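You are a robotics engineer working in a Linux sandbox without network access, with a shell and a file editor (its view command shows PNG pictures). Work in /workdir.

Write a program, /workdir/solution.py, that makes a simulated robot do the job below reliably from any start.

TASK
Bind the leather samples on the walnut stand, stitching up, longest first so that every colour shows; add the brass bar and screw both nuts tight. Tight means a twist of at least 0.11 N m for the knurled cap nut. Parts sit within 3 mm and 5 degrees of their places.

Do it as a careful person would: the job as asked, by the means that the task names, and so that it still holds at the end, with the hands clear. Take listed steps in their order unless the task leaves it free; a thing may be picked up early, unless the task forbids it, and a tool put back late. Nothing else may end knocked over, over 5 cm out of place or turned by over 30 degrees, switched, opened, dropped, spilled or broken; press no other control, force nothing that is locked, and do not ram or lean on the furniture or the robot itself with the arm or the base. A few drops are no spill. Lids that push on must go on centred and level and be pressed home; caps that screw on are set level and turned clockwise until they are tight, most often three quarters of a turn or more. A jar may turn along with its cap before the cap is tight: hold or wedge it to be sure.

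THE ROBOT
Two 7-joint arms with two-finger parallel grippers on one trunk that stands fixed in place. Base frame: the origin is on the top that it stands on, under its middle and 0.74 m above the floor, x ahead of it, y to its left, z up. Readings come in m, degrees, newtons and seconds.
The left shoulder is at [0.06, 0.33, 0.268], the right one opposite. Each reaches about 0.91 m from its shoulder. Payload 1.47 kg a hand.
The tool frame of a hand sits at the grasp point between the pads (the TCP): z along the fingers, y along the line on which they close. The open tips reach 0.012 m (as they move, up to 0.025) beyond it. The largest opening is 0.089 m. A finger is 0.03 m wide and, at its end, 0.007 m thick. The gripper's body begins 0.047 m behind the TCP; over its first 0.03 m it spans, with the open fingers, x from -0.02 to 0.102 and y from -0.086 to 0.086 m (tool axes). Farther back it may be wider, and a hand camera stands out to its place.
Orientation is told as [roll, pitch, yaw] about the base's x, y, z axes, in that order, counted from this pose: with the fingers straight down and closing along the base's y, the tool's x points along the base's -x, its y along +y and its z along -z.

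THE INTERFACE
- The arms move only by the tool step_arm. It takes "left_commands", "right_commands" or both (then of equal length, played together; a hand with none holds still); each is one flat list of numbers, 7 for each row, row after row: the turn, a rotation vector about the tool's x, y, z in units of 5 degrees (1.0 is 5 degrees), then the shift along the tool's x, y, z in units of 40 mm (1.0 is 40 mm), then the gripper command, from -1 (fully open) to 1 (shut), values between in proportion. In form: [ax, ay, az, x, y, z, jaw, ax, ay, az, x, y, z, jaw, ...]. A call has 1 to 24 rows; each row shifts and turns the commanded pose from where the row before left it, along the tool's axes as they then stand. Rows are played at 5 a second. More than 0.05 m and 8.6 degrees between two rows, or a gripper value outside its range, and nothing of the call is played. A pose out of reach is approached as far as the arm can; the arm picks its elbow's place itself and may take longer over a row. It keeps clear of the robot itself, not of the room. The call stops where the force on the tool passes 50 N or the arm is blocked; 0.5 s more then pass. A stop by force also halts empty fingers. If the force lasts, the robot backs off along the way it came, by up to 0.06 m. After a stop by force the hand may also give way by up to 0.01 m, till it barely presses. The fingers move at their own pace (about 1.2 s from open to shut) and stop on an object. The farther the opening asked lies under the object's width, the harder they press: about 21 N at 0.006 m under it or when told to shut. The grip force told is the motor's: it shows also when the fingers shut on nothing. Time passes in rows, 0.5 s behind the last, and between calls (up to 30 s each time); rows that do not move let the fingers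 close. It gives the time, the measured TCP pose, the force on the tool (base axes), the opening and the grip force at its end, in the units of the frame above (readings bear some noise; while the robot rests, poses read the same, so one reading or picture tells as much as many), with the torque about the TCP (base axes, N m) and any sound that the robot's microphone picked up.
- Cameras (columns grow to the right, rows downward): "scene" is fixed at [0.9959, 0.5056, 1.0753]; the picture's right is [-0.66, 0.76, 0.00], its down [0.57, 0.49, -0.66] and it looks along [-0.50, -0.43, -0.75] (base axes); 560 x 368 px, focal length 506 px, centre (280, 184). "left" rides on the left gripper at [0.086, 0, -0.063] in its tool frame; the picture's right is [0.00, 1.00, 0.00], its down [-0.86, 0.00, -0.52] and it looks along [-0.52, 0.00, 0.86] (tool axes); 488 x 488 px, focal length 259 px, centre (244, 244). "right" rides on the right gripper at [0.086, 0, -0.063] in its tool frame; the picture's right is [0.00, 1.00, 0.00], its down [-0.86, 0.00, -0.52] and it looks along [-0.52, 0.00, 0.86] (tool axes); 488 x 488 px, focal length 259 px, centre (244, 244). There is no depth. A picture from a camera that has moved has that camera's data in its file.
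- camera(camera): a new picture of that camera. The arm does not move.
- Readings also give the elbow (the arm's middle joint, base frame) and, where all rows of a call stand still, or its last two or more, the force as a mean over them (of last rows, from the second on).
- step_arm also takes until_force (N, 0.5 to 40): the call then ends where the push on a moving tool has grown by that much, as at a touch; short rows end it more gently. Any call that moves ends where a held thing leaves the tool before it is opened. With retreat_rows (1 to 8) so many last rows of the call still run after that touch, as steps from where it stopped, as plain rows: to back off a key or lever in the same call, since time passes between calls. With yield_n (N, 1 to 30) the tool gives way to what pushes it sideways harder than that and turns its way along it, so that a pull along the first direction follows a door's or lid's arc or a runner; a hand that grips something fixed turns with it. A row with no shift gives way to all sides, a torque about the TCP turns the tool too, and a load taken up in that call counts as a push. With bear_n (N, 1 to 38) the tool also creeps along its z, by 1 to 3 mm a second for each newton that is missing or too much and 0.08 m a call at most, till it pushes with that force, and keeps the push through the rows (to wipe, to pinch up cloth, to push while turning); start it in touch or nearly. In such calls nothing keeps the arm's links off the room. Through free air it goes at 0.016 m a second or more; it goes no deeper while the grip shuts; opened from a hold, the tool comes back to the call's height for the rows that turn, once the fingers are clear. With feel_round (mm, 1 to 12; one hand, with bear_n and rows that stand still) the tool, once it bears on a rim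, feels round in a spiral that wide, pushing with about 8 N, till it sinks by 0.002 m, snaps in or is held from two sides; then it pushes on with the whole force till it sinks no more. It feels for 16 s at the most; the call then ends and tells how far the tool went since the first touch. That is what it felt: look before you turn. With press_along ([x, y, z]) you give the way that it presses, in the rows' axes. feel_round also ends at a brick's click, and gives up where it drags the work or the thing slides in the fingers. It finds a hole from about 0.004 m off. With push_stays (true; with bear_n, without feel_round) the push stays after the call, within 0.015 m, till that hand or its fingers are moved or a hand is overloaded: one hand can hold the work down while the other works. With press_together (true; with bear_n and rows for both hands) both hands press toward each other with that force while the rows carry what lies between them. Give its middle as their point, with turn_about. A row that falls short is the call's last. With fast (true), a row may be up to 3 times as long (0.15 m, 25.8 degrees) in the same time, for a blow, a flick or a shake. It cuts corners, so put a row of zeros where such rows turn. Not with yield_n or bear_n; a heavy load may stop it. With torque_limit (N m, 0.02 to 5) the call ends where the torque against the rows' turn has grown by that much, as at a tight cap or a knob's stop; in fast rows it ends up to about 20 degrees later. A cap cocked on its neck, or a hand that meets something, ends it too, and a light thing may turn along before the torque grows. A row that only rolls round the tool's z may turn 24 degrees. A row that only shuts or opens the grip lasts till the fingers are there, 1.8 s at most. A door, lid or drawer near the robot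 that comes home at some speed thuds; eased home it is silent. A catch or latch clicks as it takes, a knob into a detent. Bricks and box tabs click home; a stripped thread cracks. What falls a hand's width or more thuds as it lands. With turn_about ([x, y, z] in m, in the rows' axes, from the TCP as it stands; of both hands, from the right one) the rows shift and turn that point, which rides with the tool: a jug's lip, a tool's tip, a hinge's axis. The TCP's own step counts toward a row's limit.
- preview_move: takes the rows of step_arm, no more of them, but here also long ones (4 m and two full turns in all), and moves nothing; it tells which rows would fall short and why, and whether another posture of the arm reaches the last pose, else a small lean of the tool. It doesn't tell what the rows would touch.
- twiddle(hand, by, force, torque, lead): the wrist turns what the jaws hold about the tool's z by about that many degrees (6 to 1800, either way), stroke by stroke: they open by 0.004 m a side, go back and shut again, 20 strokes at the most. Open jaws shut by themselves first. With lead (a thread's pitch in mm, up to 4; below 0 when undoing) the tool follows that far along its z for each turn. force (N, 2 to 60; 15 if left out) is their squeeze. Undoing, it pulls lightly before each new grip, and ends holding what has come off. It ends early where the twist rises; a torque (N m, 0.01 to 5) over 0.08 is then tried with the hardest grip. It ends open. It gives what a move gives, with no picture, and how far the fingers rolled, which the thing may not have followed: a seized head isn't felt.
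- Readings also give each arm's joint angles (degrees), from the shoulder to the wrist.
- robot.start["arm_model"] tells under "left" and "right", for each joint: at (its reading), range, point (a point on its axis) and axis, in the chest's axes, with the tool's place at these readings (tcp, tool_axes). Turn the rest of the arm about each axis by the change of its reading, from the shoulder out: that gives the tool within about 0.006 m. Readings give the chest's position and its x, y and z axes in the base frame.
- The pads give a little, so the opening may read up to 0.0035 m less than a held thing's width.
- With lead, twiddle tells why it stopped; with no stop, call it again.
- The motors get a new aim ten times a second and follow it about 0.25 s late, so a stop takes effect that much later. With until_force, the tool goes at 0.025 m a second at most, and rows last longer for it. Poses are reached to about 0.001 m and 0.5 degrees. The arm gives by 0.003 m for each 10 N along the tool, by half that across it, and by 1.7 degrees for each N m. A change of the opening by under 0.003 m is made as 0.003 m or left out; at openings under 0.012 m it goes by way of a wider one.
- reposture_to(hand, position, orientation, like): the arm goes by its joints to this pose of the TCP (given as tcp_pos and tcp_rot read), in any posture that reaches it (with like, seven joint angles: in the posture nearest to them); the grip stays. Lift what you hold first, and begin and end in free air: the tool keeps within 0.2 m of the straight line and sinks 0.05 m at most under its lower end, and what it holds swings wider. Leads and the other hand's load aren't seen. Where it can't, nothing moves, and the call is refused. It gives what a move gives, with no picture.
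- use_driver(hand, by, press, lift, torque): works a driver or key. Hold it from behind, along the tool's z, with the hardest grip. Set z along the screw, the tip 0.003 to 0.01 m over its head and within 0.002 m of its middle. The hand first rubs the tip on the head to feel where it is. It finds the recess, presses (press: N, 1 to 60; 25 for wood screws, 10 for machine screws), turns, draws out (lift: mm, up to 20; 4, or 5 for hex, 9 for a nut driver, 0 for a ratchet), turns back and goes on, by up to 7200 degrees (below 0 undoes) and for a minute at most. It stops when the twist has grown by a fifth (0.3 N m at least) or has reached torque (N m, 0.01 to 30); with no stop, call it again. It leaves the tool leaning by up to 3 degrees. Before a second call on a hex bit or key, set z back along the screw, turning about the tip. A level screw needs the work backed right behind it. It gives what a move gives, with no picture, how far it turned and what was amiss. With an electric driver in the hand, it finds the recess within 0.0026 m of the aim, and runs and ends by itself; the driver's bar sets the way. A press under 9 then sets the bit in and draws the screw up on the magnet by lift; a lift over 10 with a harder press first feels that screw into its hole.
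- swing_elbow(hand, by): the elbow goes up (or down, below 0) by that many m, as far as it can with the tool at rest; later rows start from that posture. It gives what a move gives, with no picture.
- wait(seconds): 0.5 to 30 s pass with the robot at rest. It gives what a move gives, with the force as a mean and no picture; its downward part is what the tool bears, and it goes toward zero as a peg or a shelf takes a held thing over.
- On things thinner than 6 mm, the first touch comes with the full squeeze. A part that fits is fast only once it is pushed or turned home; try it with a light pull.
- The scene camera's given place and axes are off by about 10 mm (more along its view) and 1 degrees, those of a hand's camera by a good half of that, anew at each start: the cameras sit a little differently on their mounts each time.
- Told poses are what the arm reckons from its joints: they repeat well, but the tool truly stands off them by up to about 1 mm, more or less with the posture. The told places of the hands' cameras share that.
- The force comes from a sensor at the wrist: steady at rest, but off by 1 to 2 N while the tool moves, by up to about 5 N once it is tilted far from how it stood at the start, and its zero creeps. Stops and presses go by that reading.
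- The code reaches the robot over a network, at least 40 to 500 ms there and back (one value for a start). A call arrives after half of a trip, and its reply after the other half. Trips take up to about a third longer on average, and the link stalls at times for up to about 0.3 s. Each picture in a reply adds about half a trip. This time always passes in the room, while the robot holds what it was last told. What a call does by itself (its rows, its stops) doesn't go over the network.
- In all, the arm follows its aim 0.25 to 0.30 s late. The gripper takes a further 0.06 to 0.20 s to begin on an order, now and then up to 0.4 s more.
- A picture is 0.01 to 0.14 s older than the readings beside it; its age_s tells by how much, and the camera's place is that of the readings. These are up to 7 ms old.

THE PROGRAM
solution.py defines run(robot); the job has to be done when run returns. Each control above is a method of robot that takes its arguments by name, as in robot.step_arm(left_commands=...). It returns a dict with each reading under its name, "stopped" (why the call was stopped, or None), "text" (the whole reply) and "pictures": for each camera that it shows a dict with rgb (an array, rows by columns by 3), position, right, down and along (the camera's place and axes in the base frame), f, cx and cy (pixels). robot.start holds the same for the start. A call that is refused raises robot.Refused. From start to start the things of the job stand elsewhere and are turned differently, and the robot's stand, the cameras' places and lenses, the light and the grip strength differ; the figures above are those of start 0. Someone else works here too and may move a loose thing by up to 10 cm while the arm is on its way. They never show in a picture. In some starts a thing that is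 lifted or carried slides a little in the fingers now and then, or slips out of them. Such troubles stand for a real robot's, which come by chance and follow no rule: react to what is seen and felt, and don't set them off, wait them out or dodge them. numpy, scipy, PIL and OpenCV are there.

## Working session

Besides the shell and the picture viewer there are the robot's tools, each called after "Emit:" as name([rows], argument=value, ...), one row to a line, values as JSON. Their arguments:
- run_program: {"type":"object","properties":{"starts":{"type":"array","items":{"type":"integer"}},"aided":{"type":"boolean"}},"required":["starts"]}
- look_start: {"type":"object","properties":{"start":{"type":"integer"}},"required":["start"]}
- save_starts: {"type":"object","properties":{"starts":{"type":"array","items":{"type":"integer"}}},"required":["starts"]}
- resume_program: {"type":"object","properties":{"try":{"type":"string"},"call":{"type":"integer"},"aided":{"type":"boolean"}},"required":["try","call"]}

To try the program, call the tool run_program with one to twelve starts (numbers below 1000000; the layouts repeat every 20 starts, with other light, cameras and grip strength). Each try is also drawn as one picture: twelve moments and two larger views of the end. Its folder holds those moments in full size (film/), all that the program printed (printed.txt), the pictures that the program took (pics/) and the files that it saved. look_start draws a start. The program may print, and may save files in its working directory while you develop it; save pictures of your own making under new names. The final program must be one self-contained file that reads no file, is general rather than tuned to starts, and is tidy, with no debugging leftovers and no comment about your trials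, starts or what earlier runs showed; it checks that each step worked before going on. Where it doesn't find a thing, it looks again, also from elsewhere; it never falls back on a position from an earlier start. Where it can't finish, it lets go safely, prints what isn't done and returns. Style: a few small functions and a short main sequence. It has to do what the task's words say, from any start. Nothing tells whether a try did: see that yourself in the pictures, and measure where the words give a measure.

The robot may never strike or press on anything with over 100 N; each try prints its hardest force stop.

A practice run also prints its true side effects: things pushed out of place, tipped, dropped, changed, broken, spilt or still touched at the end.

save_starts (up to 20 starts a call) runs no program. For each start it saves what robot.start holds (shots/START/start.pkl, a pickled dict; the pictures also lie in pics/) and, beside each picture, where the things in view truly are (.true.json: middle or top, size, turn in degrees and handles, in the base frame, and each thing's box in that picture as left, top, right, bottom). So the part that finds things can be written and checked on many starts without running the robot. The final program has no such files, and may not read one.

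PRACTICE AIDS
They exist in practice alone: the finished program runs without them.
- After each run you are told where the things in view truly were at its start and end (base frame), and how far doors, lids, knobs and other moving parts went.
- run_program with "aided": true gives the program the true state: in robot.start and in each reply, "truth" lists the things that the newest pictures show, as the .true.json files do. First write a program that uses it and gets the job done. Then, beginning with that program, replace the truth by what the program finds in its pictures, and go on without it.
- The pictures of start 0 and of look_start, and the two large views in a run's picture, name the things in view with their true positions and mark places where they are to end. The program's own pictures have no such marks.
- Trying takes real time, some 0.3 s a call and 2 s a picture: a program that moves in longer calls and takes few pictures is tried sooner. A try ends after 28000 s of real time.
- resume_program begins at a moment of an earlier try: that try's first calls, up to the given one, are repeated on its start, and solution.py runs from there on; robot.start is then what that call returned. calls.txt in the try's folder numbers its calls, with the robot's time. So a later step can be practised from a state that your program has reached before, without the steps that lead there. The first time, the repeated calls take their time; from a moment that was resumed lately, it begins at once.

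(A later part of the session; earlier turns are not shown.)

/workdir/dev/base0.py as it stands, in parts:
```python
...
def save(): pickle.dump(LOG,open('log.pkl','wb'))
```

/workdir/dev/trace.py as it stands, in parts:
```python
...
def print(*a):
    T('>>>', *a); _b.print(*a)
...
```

```bash
cd /workdir; sed -n 1,30p solution.py; sed -n 715,745p solution.py; sed -n 930,970p solution.py; head -c 1500 runs/056_start176/calls.txt; cat runs/056_start176/pics/587_left.json
```

```text
"""Bind the leather samples on the walnut stand, add the brass bar and screw both nuts tight.

Lengths are in metres, angles in degrees and poses are 4 x 4 matrices. The frame of a sample or
of the bar lies on its top face between the holes, that of the stand on the table between the
posts; x runs toward the free end and z points up. A nut's frame lies in the mouth of its bore.
"""
import collections
import contextlib
import copy
import functools
import itertools

import cv2
import numpy as np
from scipy.optimize import minimize
from scipy.spatial.transform import Rotation

HOLE_Y, HOLE_RADIUS, HOLE_INSET = 0.018, 0.0034, 0.014
SAMPLE_LENGTHS = np.linspace(0.152, 0.053, 10)
SAMPLE_WIDTH, SAMPLE_THICK, SAMPLE_REST = 0.054, 0.005, 0.021
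SEAM_INSET, STITCH_PITCH, STITCHED = 0.004, 0.00365, 2.6
BAR_WIDTH, BAR_THICK = 0.022, 0.008
BOARD_LENGTH, BOARD_WIDTH, BOARD_THICK = 0.31, 0.232, 0.008
STAND_BACK, STAND_FRONT, STAND_HALF, STAND_TOP = -0.0298, 0.1597, 0.0448, 0.0183
POST_TOP, POST_RADIUS, THREAD_RADIUS, THREAD_LENGTH, THREAD_PITCH = 0.0874, 0.0025, 0.0029, 0.010, 0.001
NUT_RADIUS, NUT_HEIGHT, STROKE, TIGHT, FIRM = 0.0085, 0.014, 100, 0.125, 0.15
FULLY_OPEN, FINGER_HALF, PLAY = 0.0888, 0.0162, 0.0125


class Trouble(Exception):
        if support > 0.4 and frame[2, 3] > 0 and has_length(views, frame, length):
            astray = abs(frame[2, 3] - SAMPLE_REST) > 0.004 or tilt(frame) > 2
            yield frame, support * seen / (seen + 60) - 0.2 * astray - 0.12 * holes_missing(views, frame)


def swings(view, frame, length, inset):
    """How the colour swings at the pitch of the stitches, on lines about this far inside the free end and the sides."""
    end, side, found = length - HOLE_INSET, SAMPLE_WIDTH / 2 - inset, []
    seams = [line((end - inset, -0.019, 0), (end - inset, 0.019, 0), 0.0004)]
    for y in (-side, side):
        seams += np.array_split(line((0.013, y, 0), (end - 0.008, y, 0), 0.0004), max(1, round(length / 0.045)))
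    for seam in seams:
        points = carry(frame, seam[:, :3] + np.cross(seam[:, 3:], (0, 0, 1)) * np.linspace(-0.002, 0.002, 7)[:, None, None])
        shades = np.log(cv2.remap(view.image, view.project(points).astype(np.float32), None, cv2.INTER_LINEAR) + 15)
        weights = np.sqrt(np.hanning(len(seam))) * view.shows(points[3])
        wave = weights * np.exp(2j * np.pi * (seam[:, :3] * seam[:, 3:]).sum(1) / STITCH_PITCH)
        found.append((wave - weights * wave.sum() / (weights.sum() + 1e-9)) @ shades / np.sqrt(weights.sum() + 1))
    return np.array(found)


def stitching(view, frame, length):
    """How many times more the colour swings along the seams than on the plain leather beside them."""
    seams, *plain = (swings(view, frame, length, inset) for inset in (SEAM_INSET, 0.009, 0.0135, 0.018))
    plain = np.reshape(plain, (-1, 3))
    grain = (plain.conj().T @ plain).real
    weights = inv(grain + (0.02 * np.trace(grain) + 1e-9) * np.eye(3))
    seams, plain = ((swing.conj() * (swing @ weights)).real.sum(-1) for swing in (seams, plain))
    return np.sqrt(seams.max(1).mean() / (plain.mean() + 1e-9))


def fit_mount(arm, views, freedom, span=0.0):
        place = stand @ self.place
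        frame, support = refit([view], self.outline, place, (0, 0, 1, 0.001, 0.001, 0.001), blockers)
        return support > 0.3 and distance(frame, place) < 0.004 and contrast([view], place, self.end) > 0.15


class Sample(Plate):
    spins, thick, slacks = (0,), SAMPLE_THICK, [(1, 5, 1, 0.005, 0.001, 0.003)]
    rolls, tips = (0, 180), range(-75, 76, 15)
    across, grip = SAMPLE_WIDTH, shift(0.115, 0, finger_reach(SAMPLE_WIDTH) - 0.0035) @ DOWN

    def __init__(self, number):
        self.length = self.size = SAMPLE_LENGTHS[number]
        self.end = self.length - HOLE_INSET
        self.name, self.outline = f"sample {number + 1}", sample_outline(self.length)
        self.place = shift(z=STAND_TOP + SAMPLE_THICK * (number + 1))
        self.body = Box(HERE, (-HOLE_INSET, self.end), (-SAMPLE_WIDTH / 2, SAMPLE_WIDTH / 2), (-self.thick, 0))
        middle = min(self.length / 2 - HOLE_INSET, 0.055)
        self.anchors = [(30 * abs(x - middle), shift(x, 0, -0.0025) @ turn(z=yaw), SAMPLE_WIDTH)
                        for x in {middle, 0.002, self.length - 0.03} for yaw in (0, 180)]
        if self.length + PLAY < FULLY_OPEN:
            self.anchors += [(0.3 + 30 * abs(y), shift(middle, y, -0.0025) @ turn(z=yaw), self.length)
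                             for y in (0, -0.014, 0.014) for yaw in (90, 270)]

    def suits(self, hold):
        """Whether the camera sees past the sample to the posts when it is held so."""
        return (hold.pose @ CAMERA)[0, 3] < -0.02

    def confirm(self, views):
        """Forgets where it lay unless it still shows there."""
        if self.frame is not None:
            frame, support = refit(views, self.outline, self.frame, (0, 0, 3, 0.005, 0.005, 0.002))
            self.frame = frame if support - 0.3 * holes_missing(views, frame) > 0.42 else None

    def follow(self, view):
        """Finds it again in a picture from just above, and tells from the seams which way up it is."""
        top = self.frame if tilt(self.frame) < 90 else self.frame @ TURNED_OVER
        top, support = fit_plate([view], self.outline, refit([view], self.outline, top, (1, 1, 3, 0.005, 0.005, 0.005))[0])
        self.frame = top if stitching(view, top, self.length) > STITCHED else top @ TURNED_OVER
        return support - 0.3 * holes_missing([view], top) > 0.38


1 2.7 s reposture_to
2 4.7 s reposture_to
3 5.5 s step_arm
4 11.0 s step_arm
5 13.8 s step_arm
6 14.6 s step_arm
7 15.7 s wait
8 15.8 s camera
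9 16.6 s step_arm
10 18.4 s step_arm
11 19.5 s wait
12 19.6 s camera
13 20.4 s step_arm
14 22.2 s step_arm
15 23.3 s wait
16 23.4 s camera
17 24.2 s step_arm
18 27.1 s step_arm
19 28.2 s wait
20 28.3 s camera
21 29.1 s step_arm
22 31.5 s step_arm
23 32.6 s wait
24 32.7 s camera
25 33.5 s step_arm
26 36.8 s step_arm
27 37.8 s wait
28 37.9 s camera
29 38.8 s step_arm
30 40.8 s step_arm
31 41.9 s wait
32 42.0 s camera
33 42.8 s step_arm
34 44.4 s step_arm
35 45.5 s wait
36 45.6 s camera
37 49.9 s step_arm
38 52.1 s step_arm
39 52.9 s step_arm
40 54.0 s wait
41 54.0 s camera
42 54.9 s step_arm
43 56.9 s step_arm
44 58.0 s wait
45 58.0 s camera
46 58.9 s step_arm
47 60.1 s step_arm
48 61.1 s swing_elbow
49 62.1 s step_arm
50 63.1 s step_arm
51 64.1 s swing_elbow
52 64.9 s step_arm
53 66.0 s wait
54 66.0 s camera
55 67.6 s step_arm
56 73.2 s step_arm
57 77.1 s step_arm
58 78.4 s reposture_to
59 79.3 s step_arm
60 84.7 s step_arm
61 88.7 s step_arm
62 89.5 s step_arm
63 90.6 s wait
64 90.7 s camera
65 91.5 s step_arm
66 92.7 s step_arm
67 93.8 s wait
68 93.9 s camera
69 94.7 s step_arm
70 96.8 s step_arm
71 97.8 s wait
72 97.9 s camera
73 128.0 s preview_move
74 128.8 s step_arm
75 132.1 s step_arm
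76 133.1 s wait
77 133.2 s camera
78 134.1 s step_arm
79 135.9 s step_arm
80 137.8 s step_arm
81 138.6 s step_arm
82 139.5 s step_arm
83 142.1 s s{"position": [0.2044, 0.0536, 0.1839], "right": [0.0612, 0.9981, -0.0039], "down": [0.8526, -0.0502, 0.5201], "along": [0.519, -0.0352, -0.8541], "f": 258.7, "cx": 244.0, "cy": 244.0, "age_s": 0.026}
```

```bash
cd /workdir; cat > /tmp/mont.py <<'E'
import sys,glob,os
from PIL import Image, ImageDraw
d=sys.argv[1]; names=sys.argv[2:]
W=4; S=400
im=Image.new('RGB',(W*S,((len(names)+W-1)//W)*S))
for i,n in enumerate(names):
    f=glob.glob(f'{d}/pics/{n}_*.png')[0]
    p=Image.open(f).convert('RGB').resize((S,S),Image.LANCZOS)
    ImageDraw.Draw(p).text((4,4),os.path.basename(f),fill=(255,255,0))
    im.paste(p,((i%W)*S,(i//W)*S))
im.save('/workdir/m.png')
E
python3 /tmp/mont.py runs/056_start176 496 503 520 529 543 550 559 572 578 587 599 605
```

```text
(no output)
```

View /workdir/m.png

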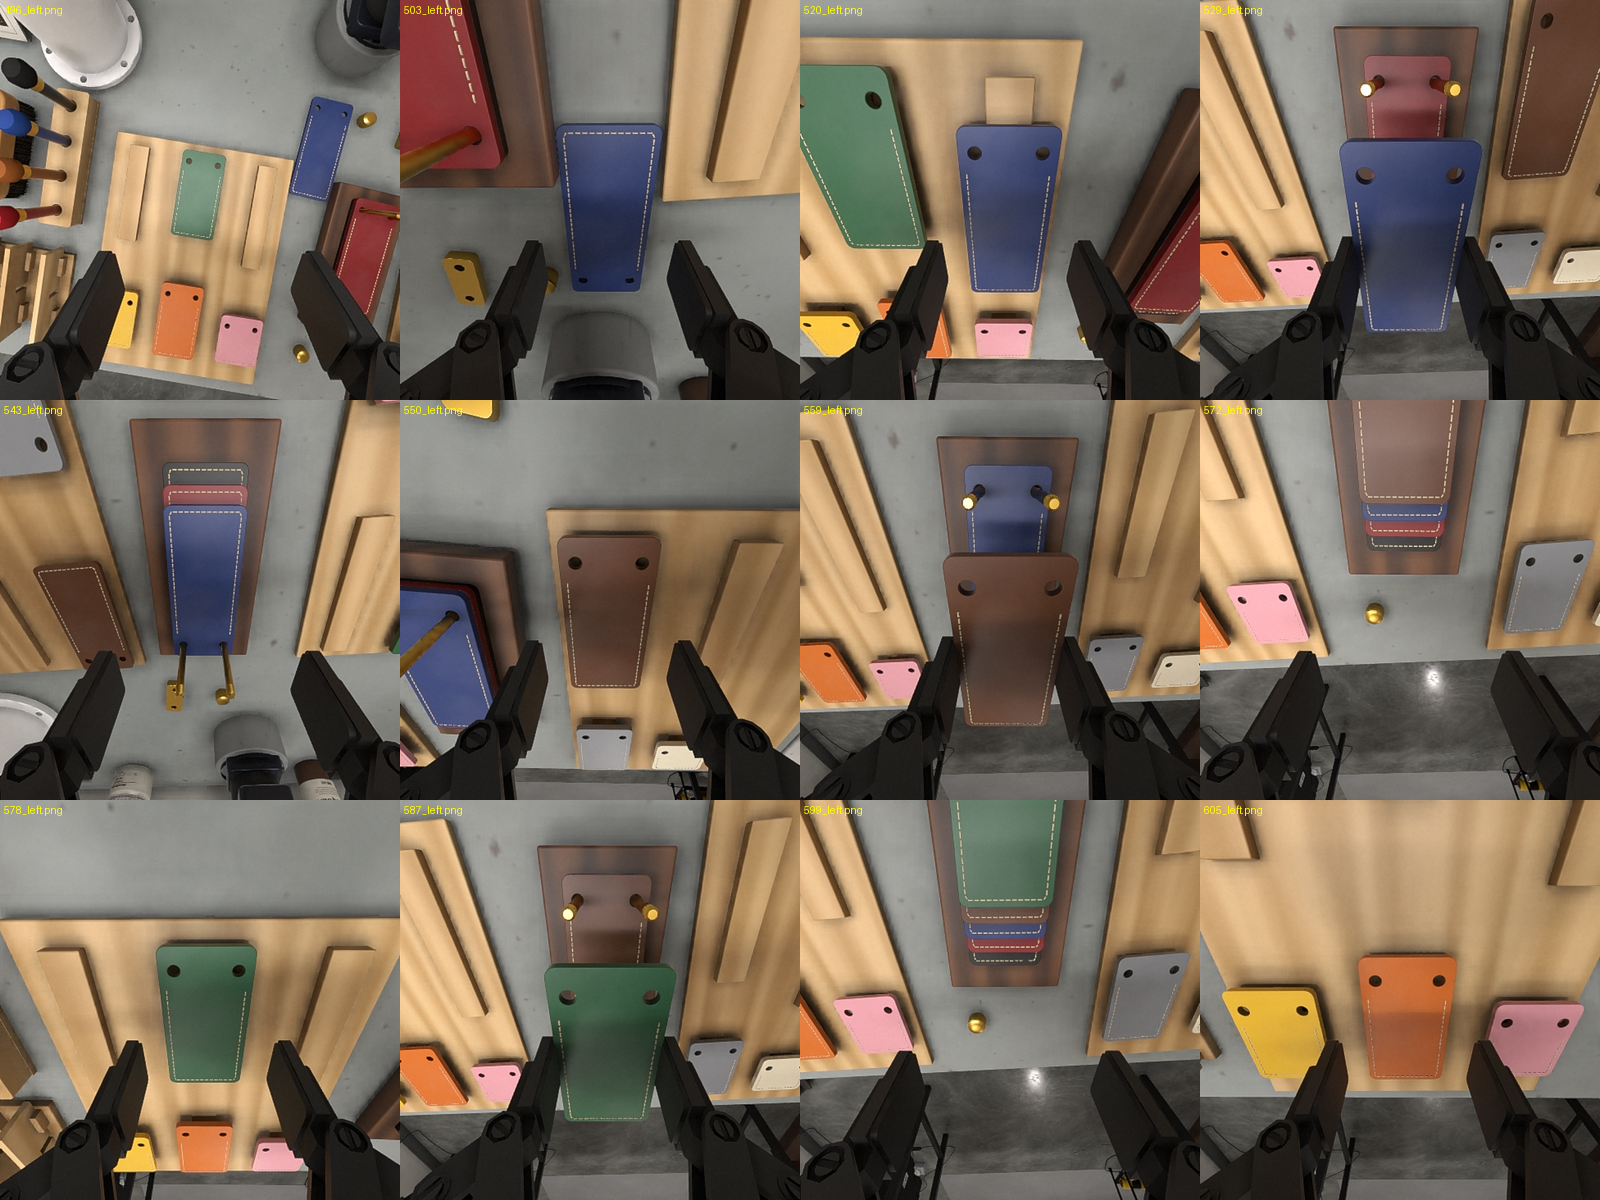

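```bash
cd /workdir; ls shots | tr '\n' ' '; ls shots/12 shots/12/pics; python3 - <<'E'
import json,glob
f=glob.glob('/workdir/shots/12/pics/*scene*.true.json')[0]
d=json.load(open(f)); print(type(d)); print(json.dumps(d)[:700])
E
```

```text
0 1 10 11 12 13 14 15 16 17 18 19 2 3 4 5 6 7 8 9 shots/12:
pics
start.pkl

shots/12/pics:
000_left.json
000_left.png
000_left.true.json
000_right.json
000_right.png
000_right.true.json
000_scene.json
000_scene.png
000_scene.true.json
<class 'dict'>
{"time_s": 0.0, "things": [{"name": "walnut sample stand", "centre": [0.314, 0.044, 0.044], "size": [0.09, 0.19, 0.087], "yaw": 90.0, "tilt": 0, "foot_top_z": [0.0, 0.087], "box": [235, 149, 323, 196]}, {"name": "black leather sample", "centre": [0.228, 0.245, 0.019], "size": [0.054, 0.152, 0.005], "yaw": 90.0, "tilt": 0, "foot_top_z": [0.016, 0.021], "box": [272, 243, 351, 276]}, {"name": "red leather sample", "centre": [0.248, -0.075, 0.019], "size": [0.054, 0.141, 0.005], "yaw": 85.0, "tilt": 0, "foot_top_z": [0.016, 0.021], "box": [282, 121, 344, 147]}, {"name": "blue leather sample", "centre": [0.23, -0.238, 0.019], "size": [0.054, 0.13, 0.005], "yaw": 85.0, "tilt": 0, "foot_top_z": [0.
```

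```bash
cd /workdir; cat > /tmp/stitchcheck.py <<'E'
import json,glob,sys,os
import numpy as np, cv2
from PIL import Image, ImageDraw
L=np.linspace(0.152,0.053,10)
tiles=[]
for d in sys.argv[1:]:
    n=int(d.split('start')[1]); 
    t=json.load(open(glob.glob(f'shots/{n%20}/pics/*scene*.true.json')[0]))['things']
    s=[x for x in t if x['name'].startswith('walnut')][0]
    a=np.radians(s['yaw']-90); ex=np.array([np.cos(a),np.sin(a),0]); ey=np.array([-ex[1],ex[0],0])
    o=np.array([*s['centre'][:2],0])-0.065*ex
    ends=np.array([o+ex*(l-0.018)+[0,0,0.0233+0.005*i] for i,l in enumerate(L)])
    cands=[]
    for f in sorted(glob.glob(d+'/pics/*.png'),key=lambda f:int(os.path.basename(f).split('_')[0])):
        if 'scene' in f: continue
        c=json.load(open(f[:-3]+'json')); R=np.array([c['right'],c['down'],c['along']]); p=np.array(c['position'])
        q=(ends-p)@R.T
        if (q[:,2]<0.02).any(): continue
        uv=q[:,:2]/q[:,2:]*c['f']+[c['cx'],c['cy']]
        im=cv2.imread(f)[...,::-1]
        # sample colours: is the last (cream) one on?
        if (uv<5).any() or (uv>482).any(): continue
        pts=ends+ex*0.0-0.004*ex
        q2=(pts-p)@R.T; uv2=(q2[:,:2]/q2[:,2:]*c['f']+[c['cx'],c['cy']]).astype(int).clip(0,487)
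        span=np.linalg.norm(uv[0]-uv[-1])
        x0,y0=(uv.min(0)-45).astype(int).clip(0,487); x1,y1=(uv.max(0)+45).astype(int).clip(0,487)
        crop=im[y0:y1,x0:x1]
        hsv=cv2.cvtColor(np.ascontiguousarray(im),cv2.COLOR_RGB2HSV)
        col=im[uv2[:,1],uv2[:,0]].astype(float)
        cands.append((int(os.path.basename(f).split('_')[0]),span,col,f,uv))
    # the full stack: pale top, pink under it
    def full(col): return col[9].min()>110 and col[9].max()-col[9].min()<60 and col[8,0]>col[8,1]+15 and col[7,0]>col[7,2]+40
    good=[c for c in cands if full(c[2])] or cands[-6:]
    k,span,col,f,uv=max(good,key=lambda c:c[1])
    c=(uv.min(0)+uv.max(0))/2; h=max(span*0.72,75)
    tile=Image.open(f).convert('RGB').crop((c[0]-h,c[1]-h,c[0]+h,c[1]+h)).resize((400,400),Image.LANCZOS)
    ImageDraw.Draw(tile).text((4,4),f'{n} {os.path.basename(f)}',fill=(255,255,0)); tiles.append(tile)
    print(n,len(cands),len(good),os.path.basename(f),round(span))
W=4
im=Image.new('RGB',(W*400,((len(tiles)+W-1)//W)*400))
for i,t in enumerate(tiles): im.paste(t,((i%W)*400,(i//W)*400))
im.save(os.environ['OUT'])
E
OUT=m.png python3 /tmp/stitchcheck.py runs/056_start17*; OUT=m2.png python3 /tmp/stitchcheck.py runs/055_start1*
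```

```text
172 36 6 429_right.png 179
173 40 10 416_right.png 184
174 30 2 432_left.png 180
175 35 2 402_left.png 161
176 68 12 743_left.png 181
177 28 6 359_left.png 185
178 45 7 559_right.png 179
179 42 5 556_right.png 179
160 31 5 405_right.png 183
161 33 5 407_left.png 183
162 31 6 413_left.png 177
163 49 2 614_left.png 155
164 32 6 450_left.png 187
165 32 4 377_left.png 162
166 43 17 522_left.png 223
167 47 14 535_left.png 188
168 32 4 431_right.png 178
169 59 16 491_left.png 176
170 41 5 489_left.png 175
171 33 3 383_left.png 158
```

View /workdir/m.png

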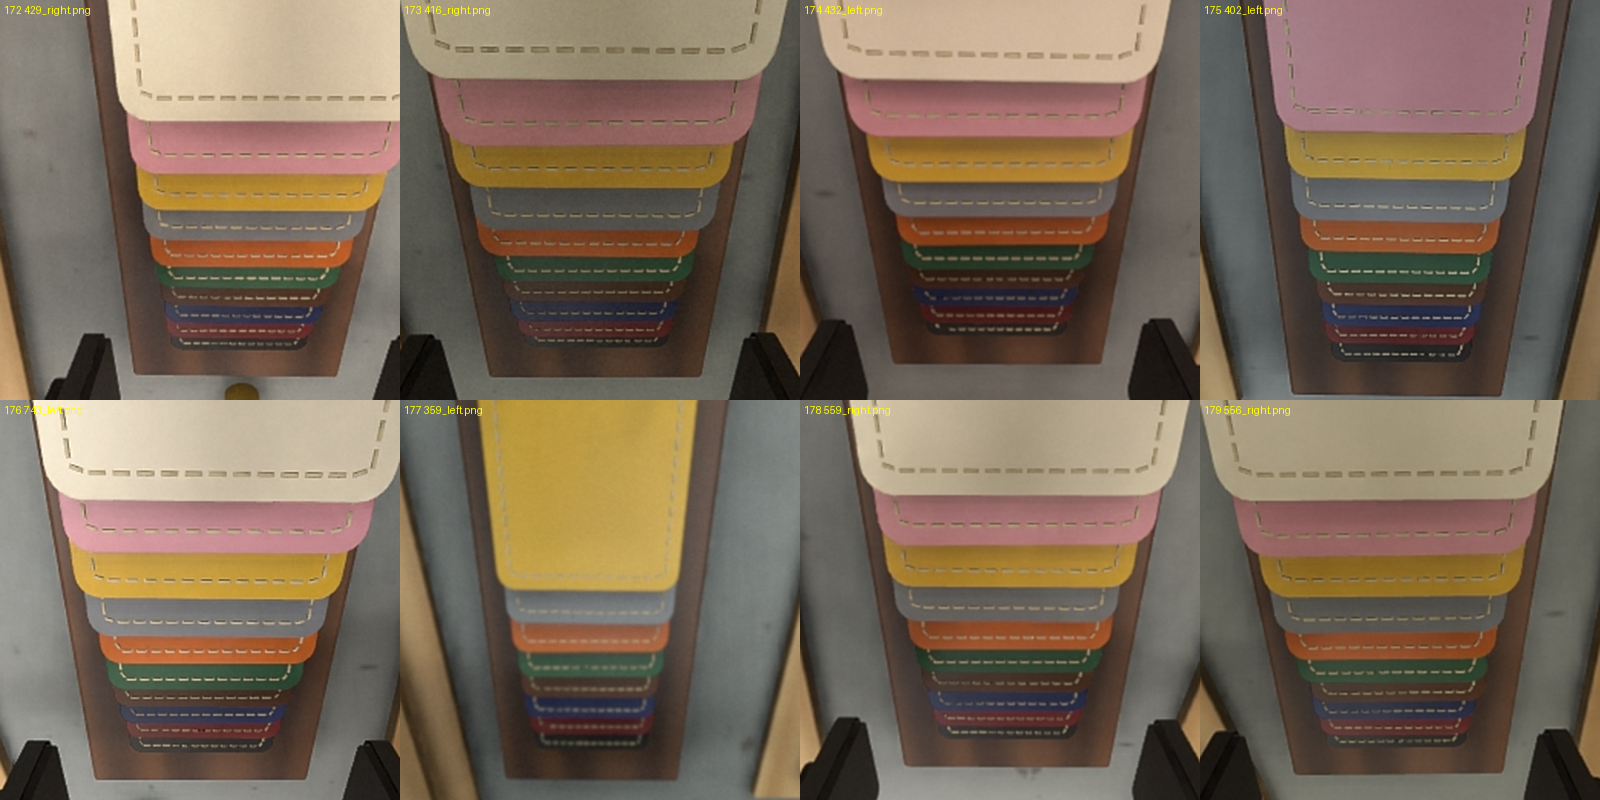

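View /workdir/m2.png

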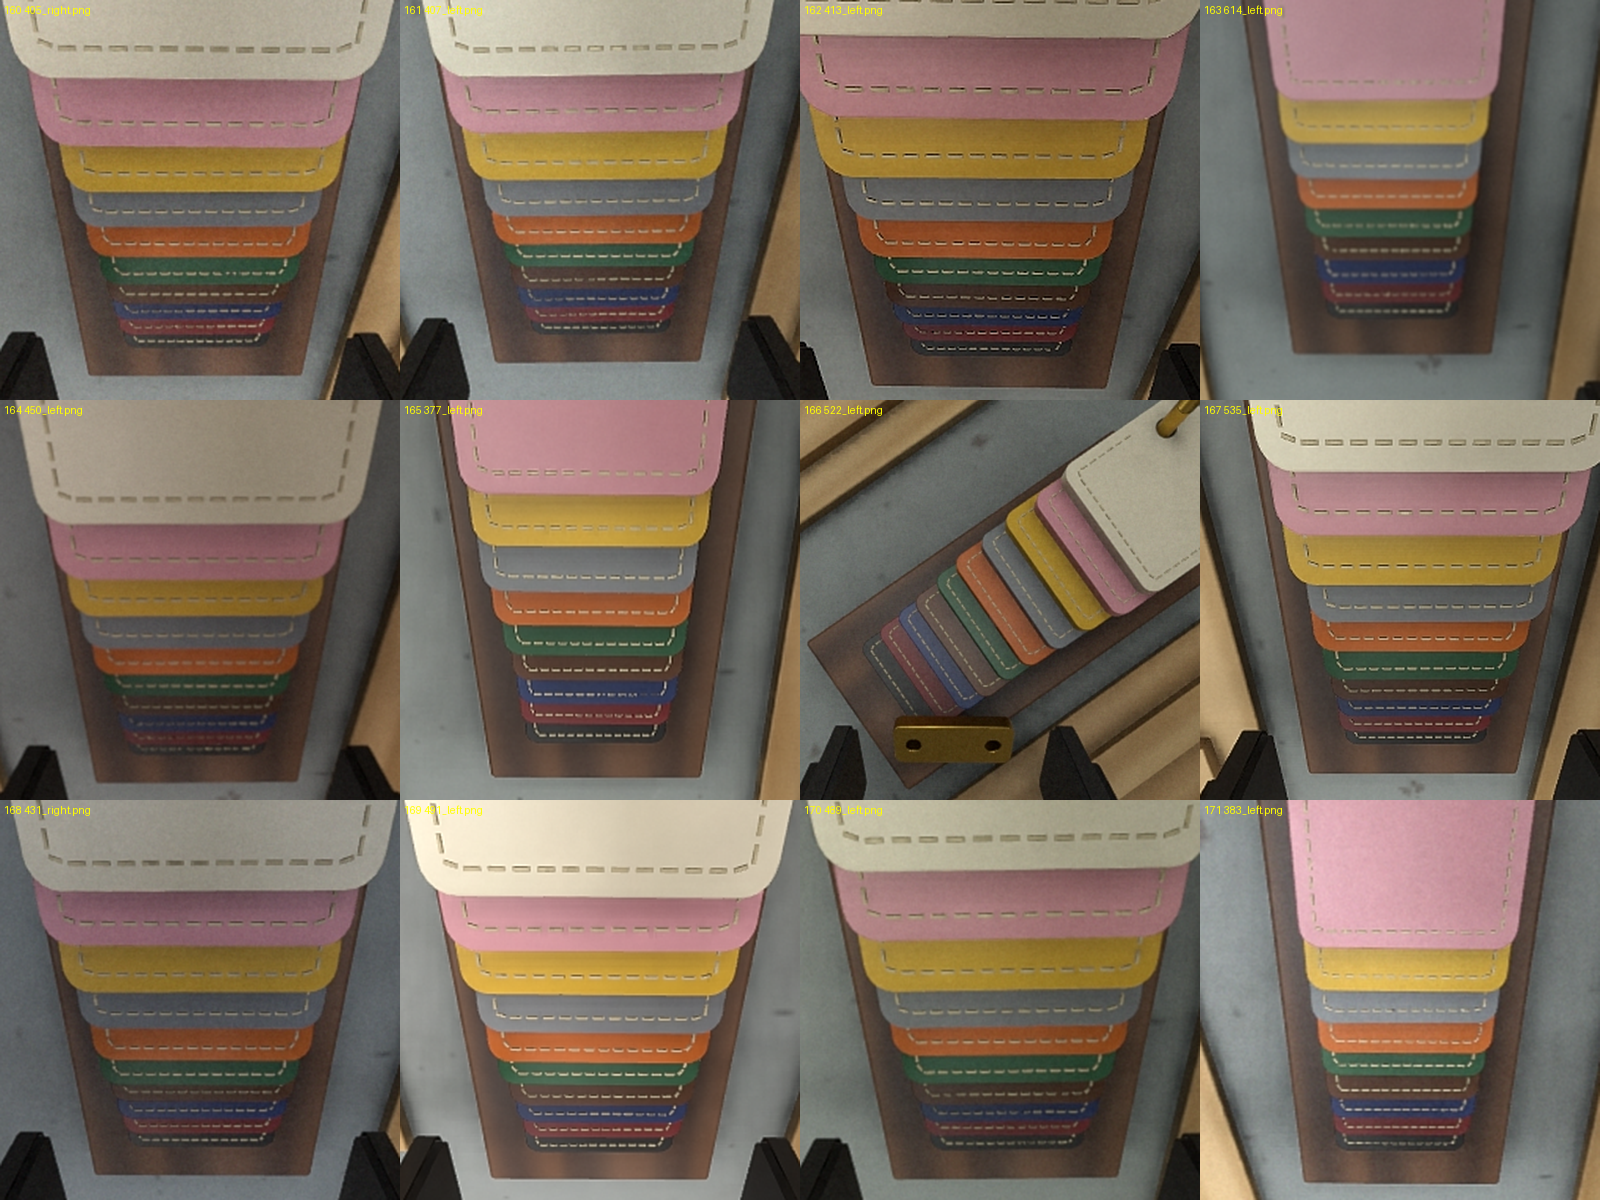

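```bash
cd /workdir; python3 - <<'E'
import glob,os
from PIL import Image, ImageDraw
S=330
rows=[('055_start163',614),('055_start165',377),('055_start171',383),('056_start175',402),('056_start177',386)]
im=Image.new('RGB',(5*S,5*S))
for r,(d,k) in enumerate(rows):
    fs=sorted([f for f in glob.glob(f'runs/{d}/pics/*.png') if 'scene' not in f],key=lambda f:int(os.path.basename(f).split('_')[0]))
    fs=[f for f in fs if int(os.path.basename(f).split('_')[0])>=k][:5]
    for c,f in enumerate(fs):
        p=Image.open(f).convert('RGB').crop((79,0,409,330))
        ImageDraw.Draw(p).text((4,4),d[-3:]+' '+os.path.basename(f),fill=(255,255,0)); im.paste(p,(c*S,r*S))
im.save('m.png')
E
```

```text
(no output)
```

View /workdir/m.png

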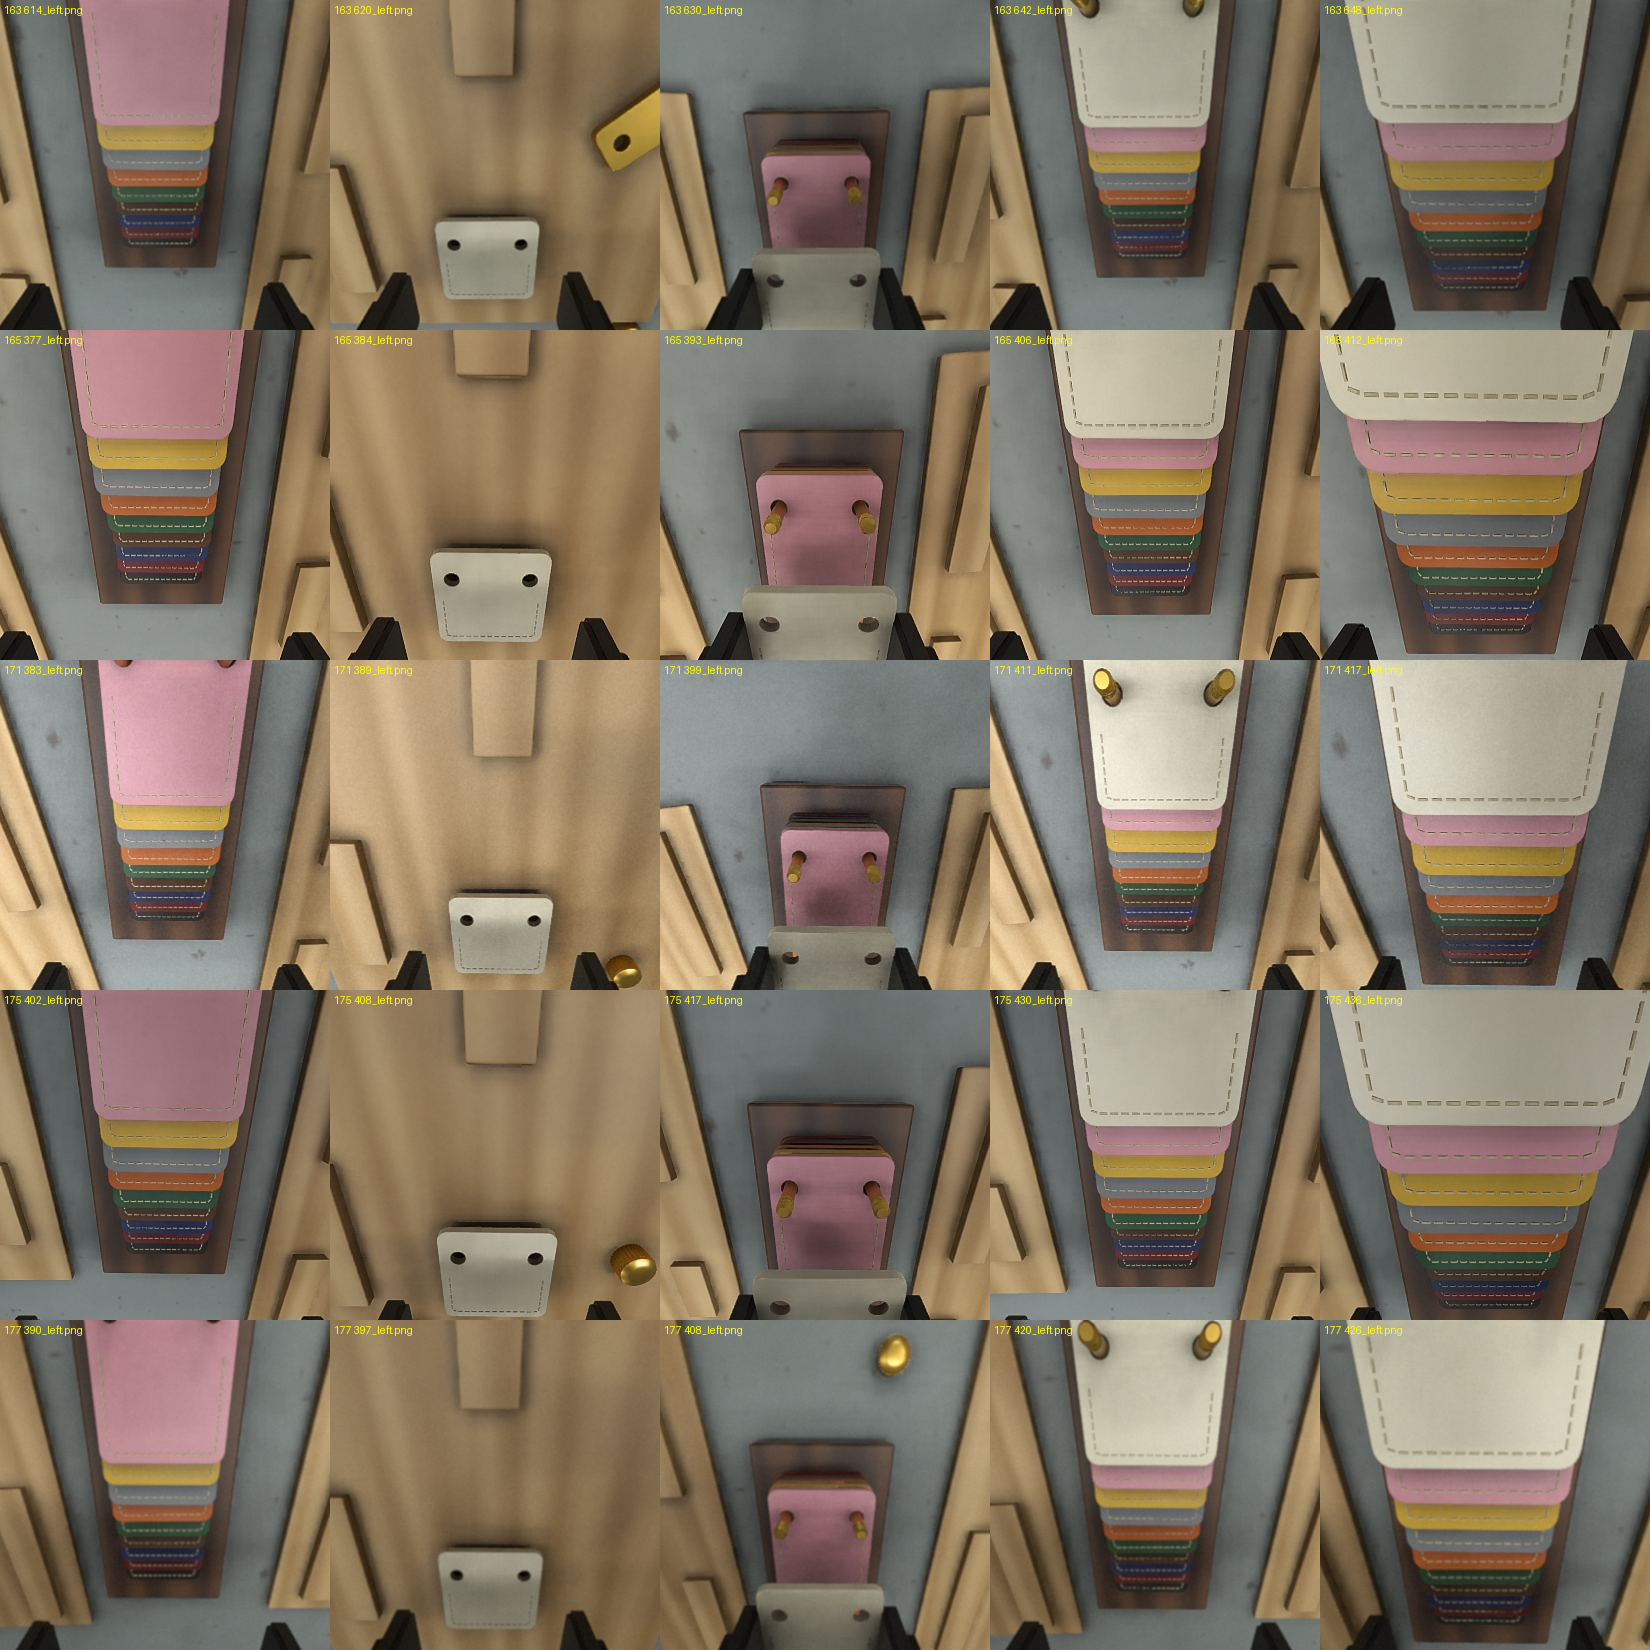

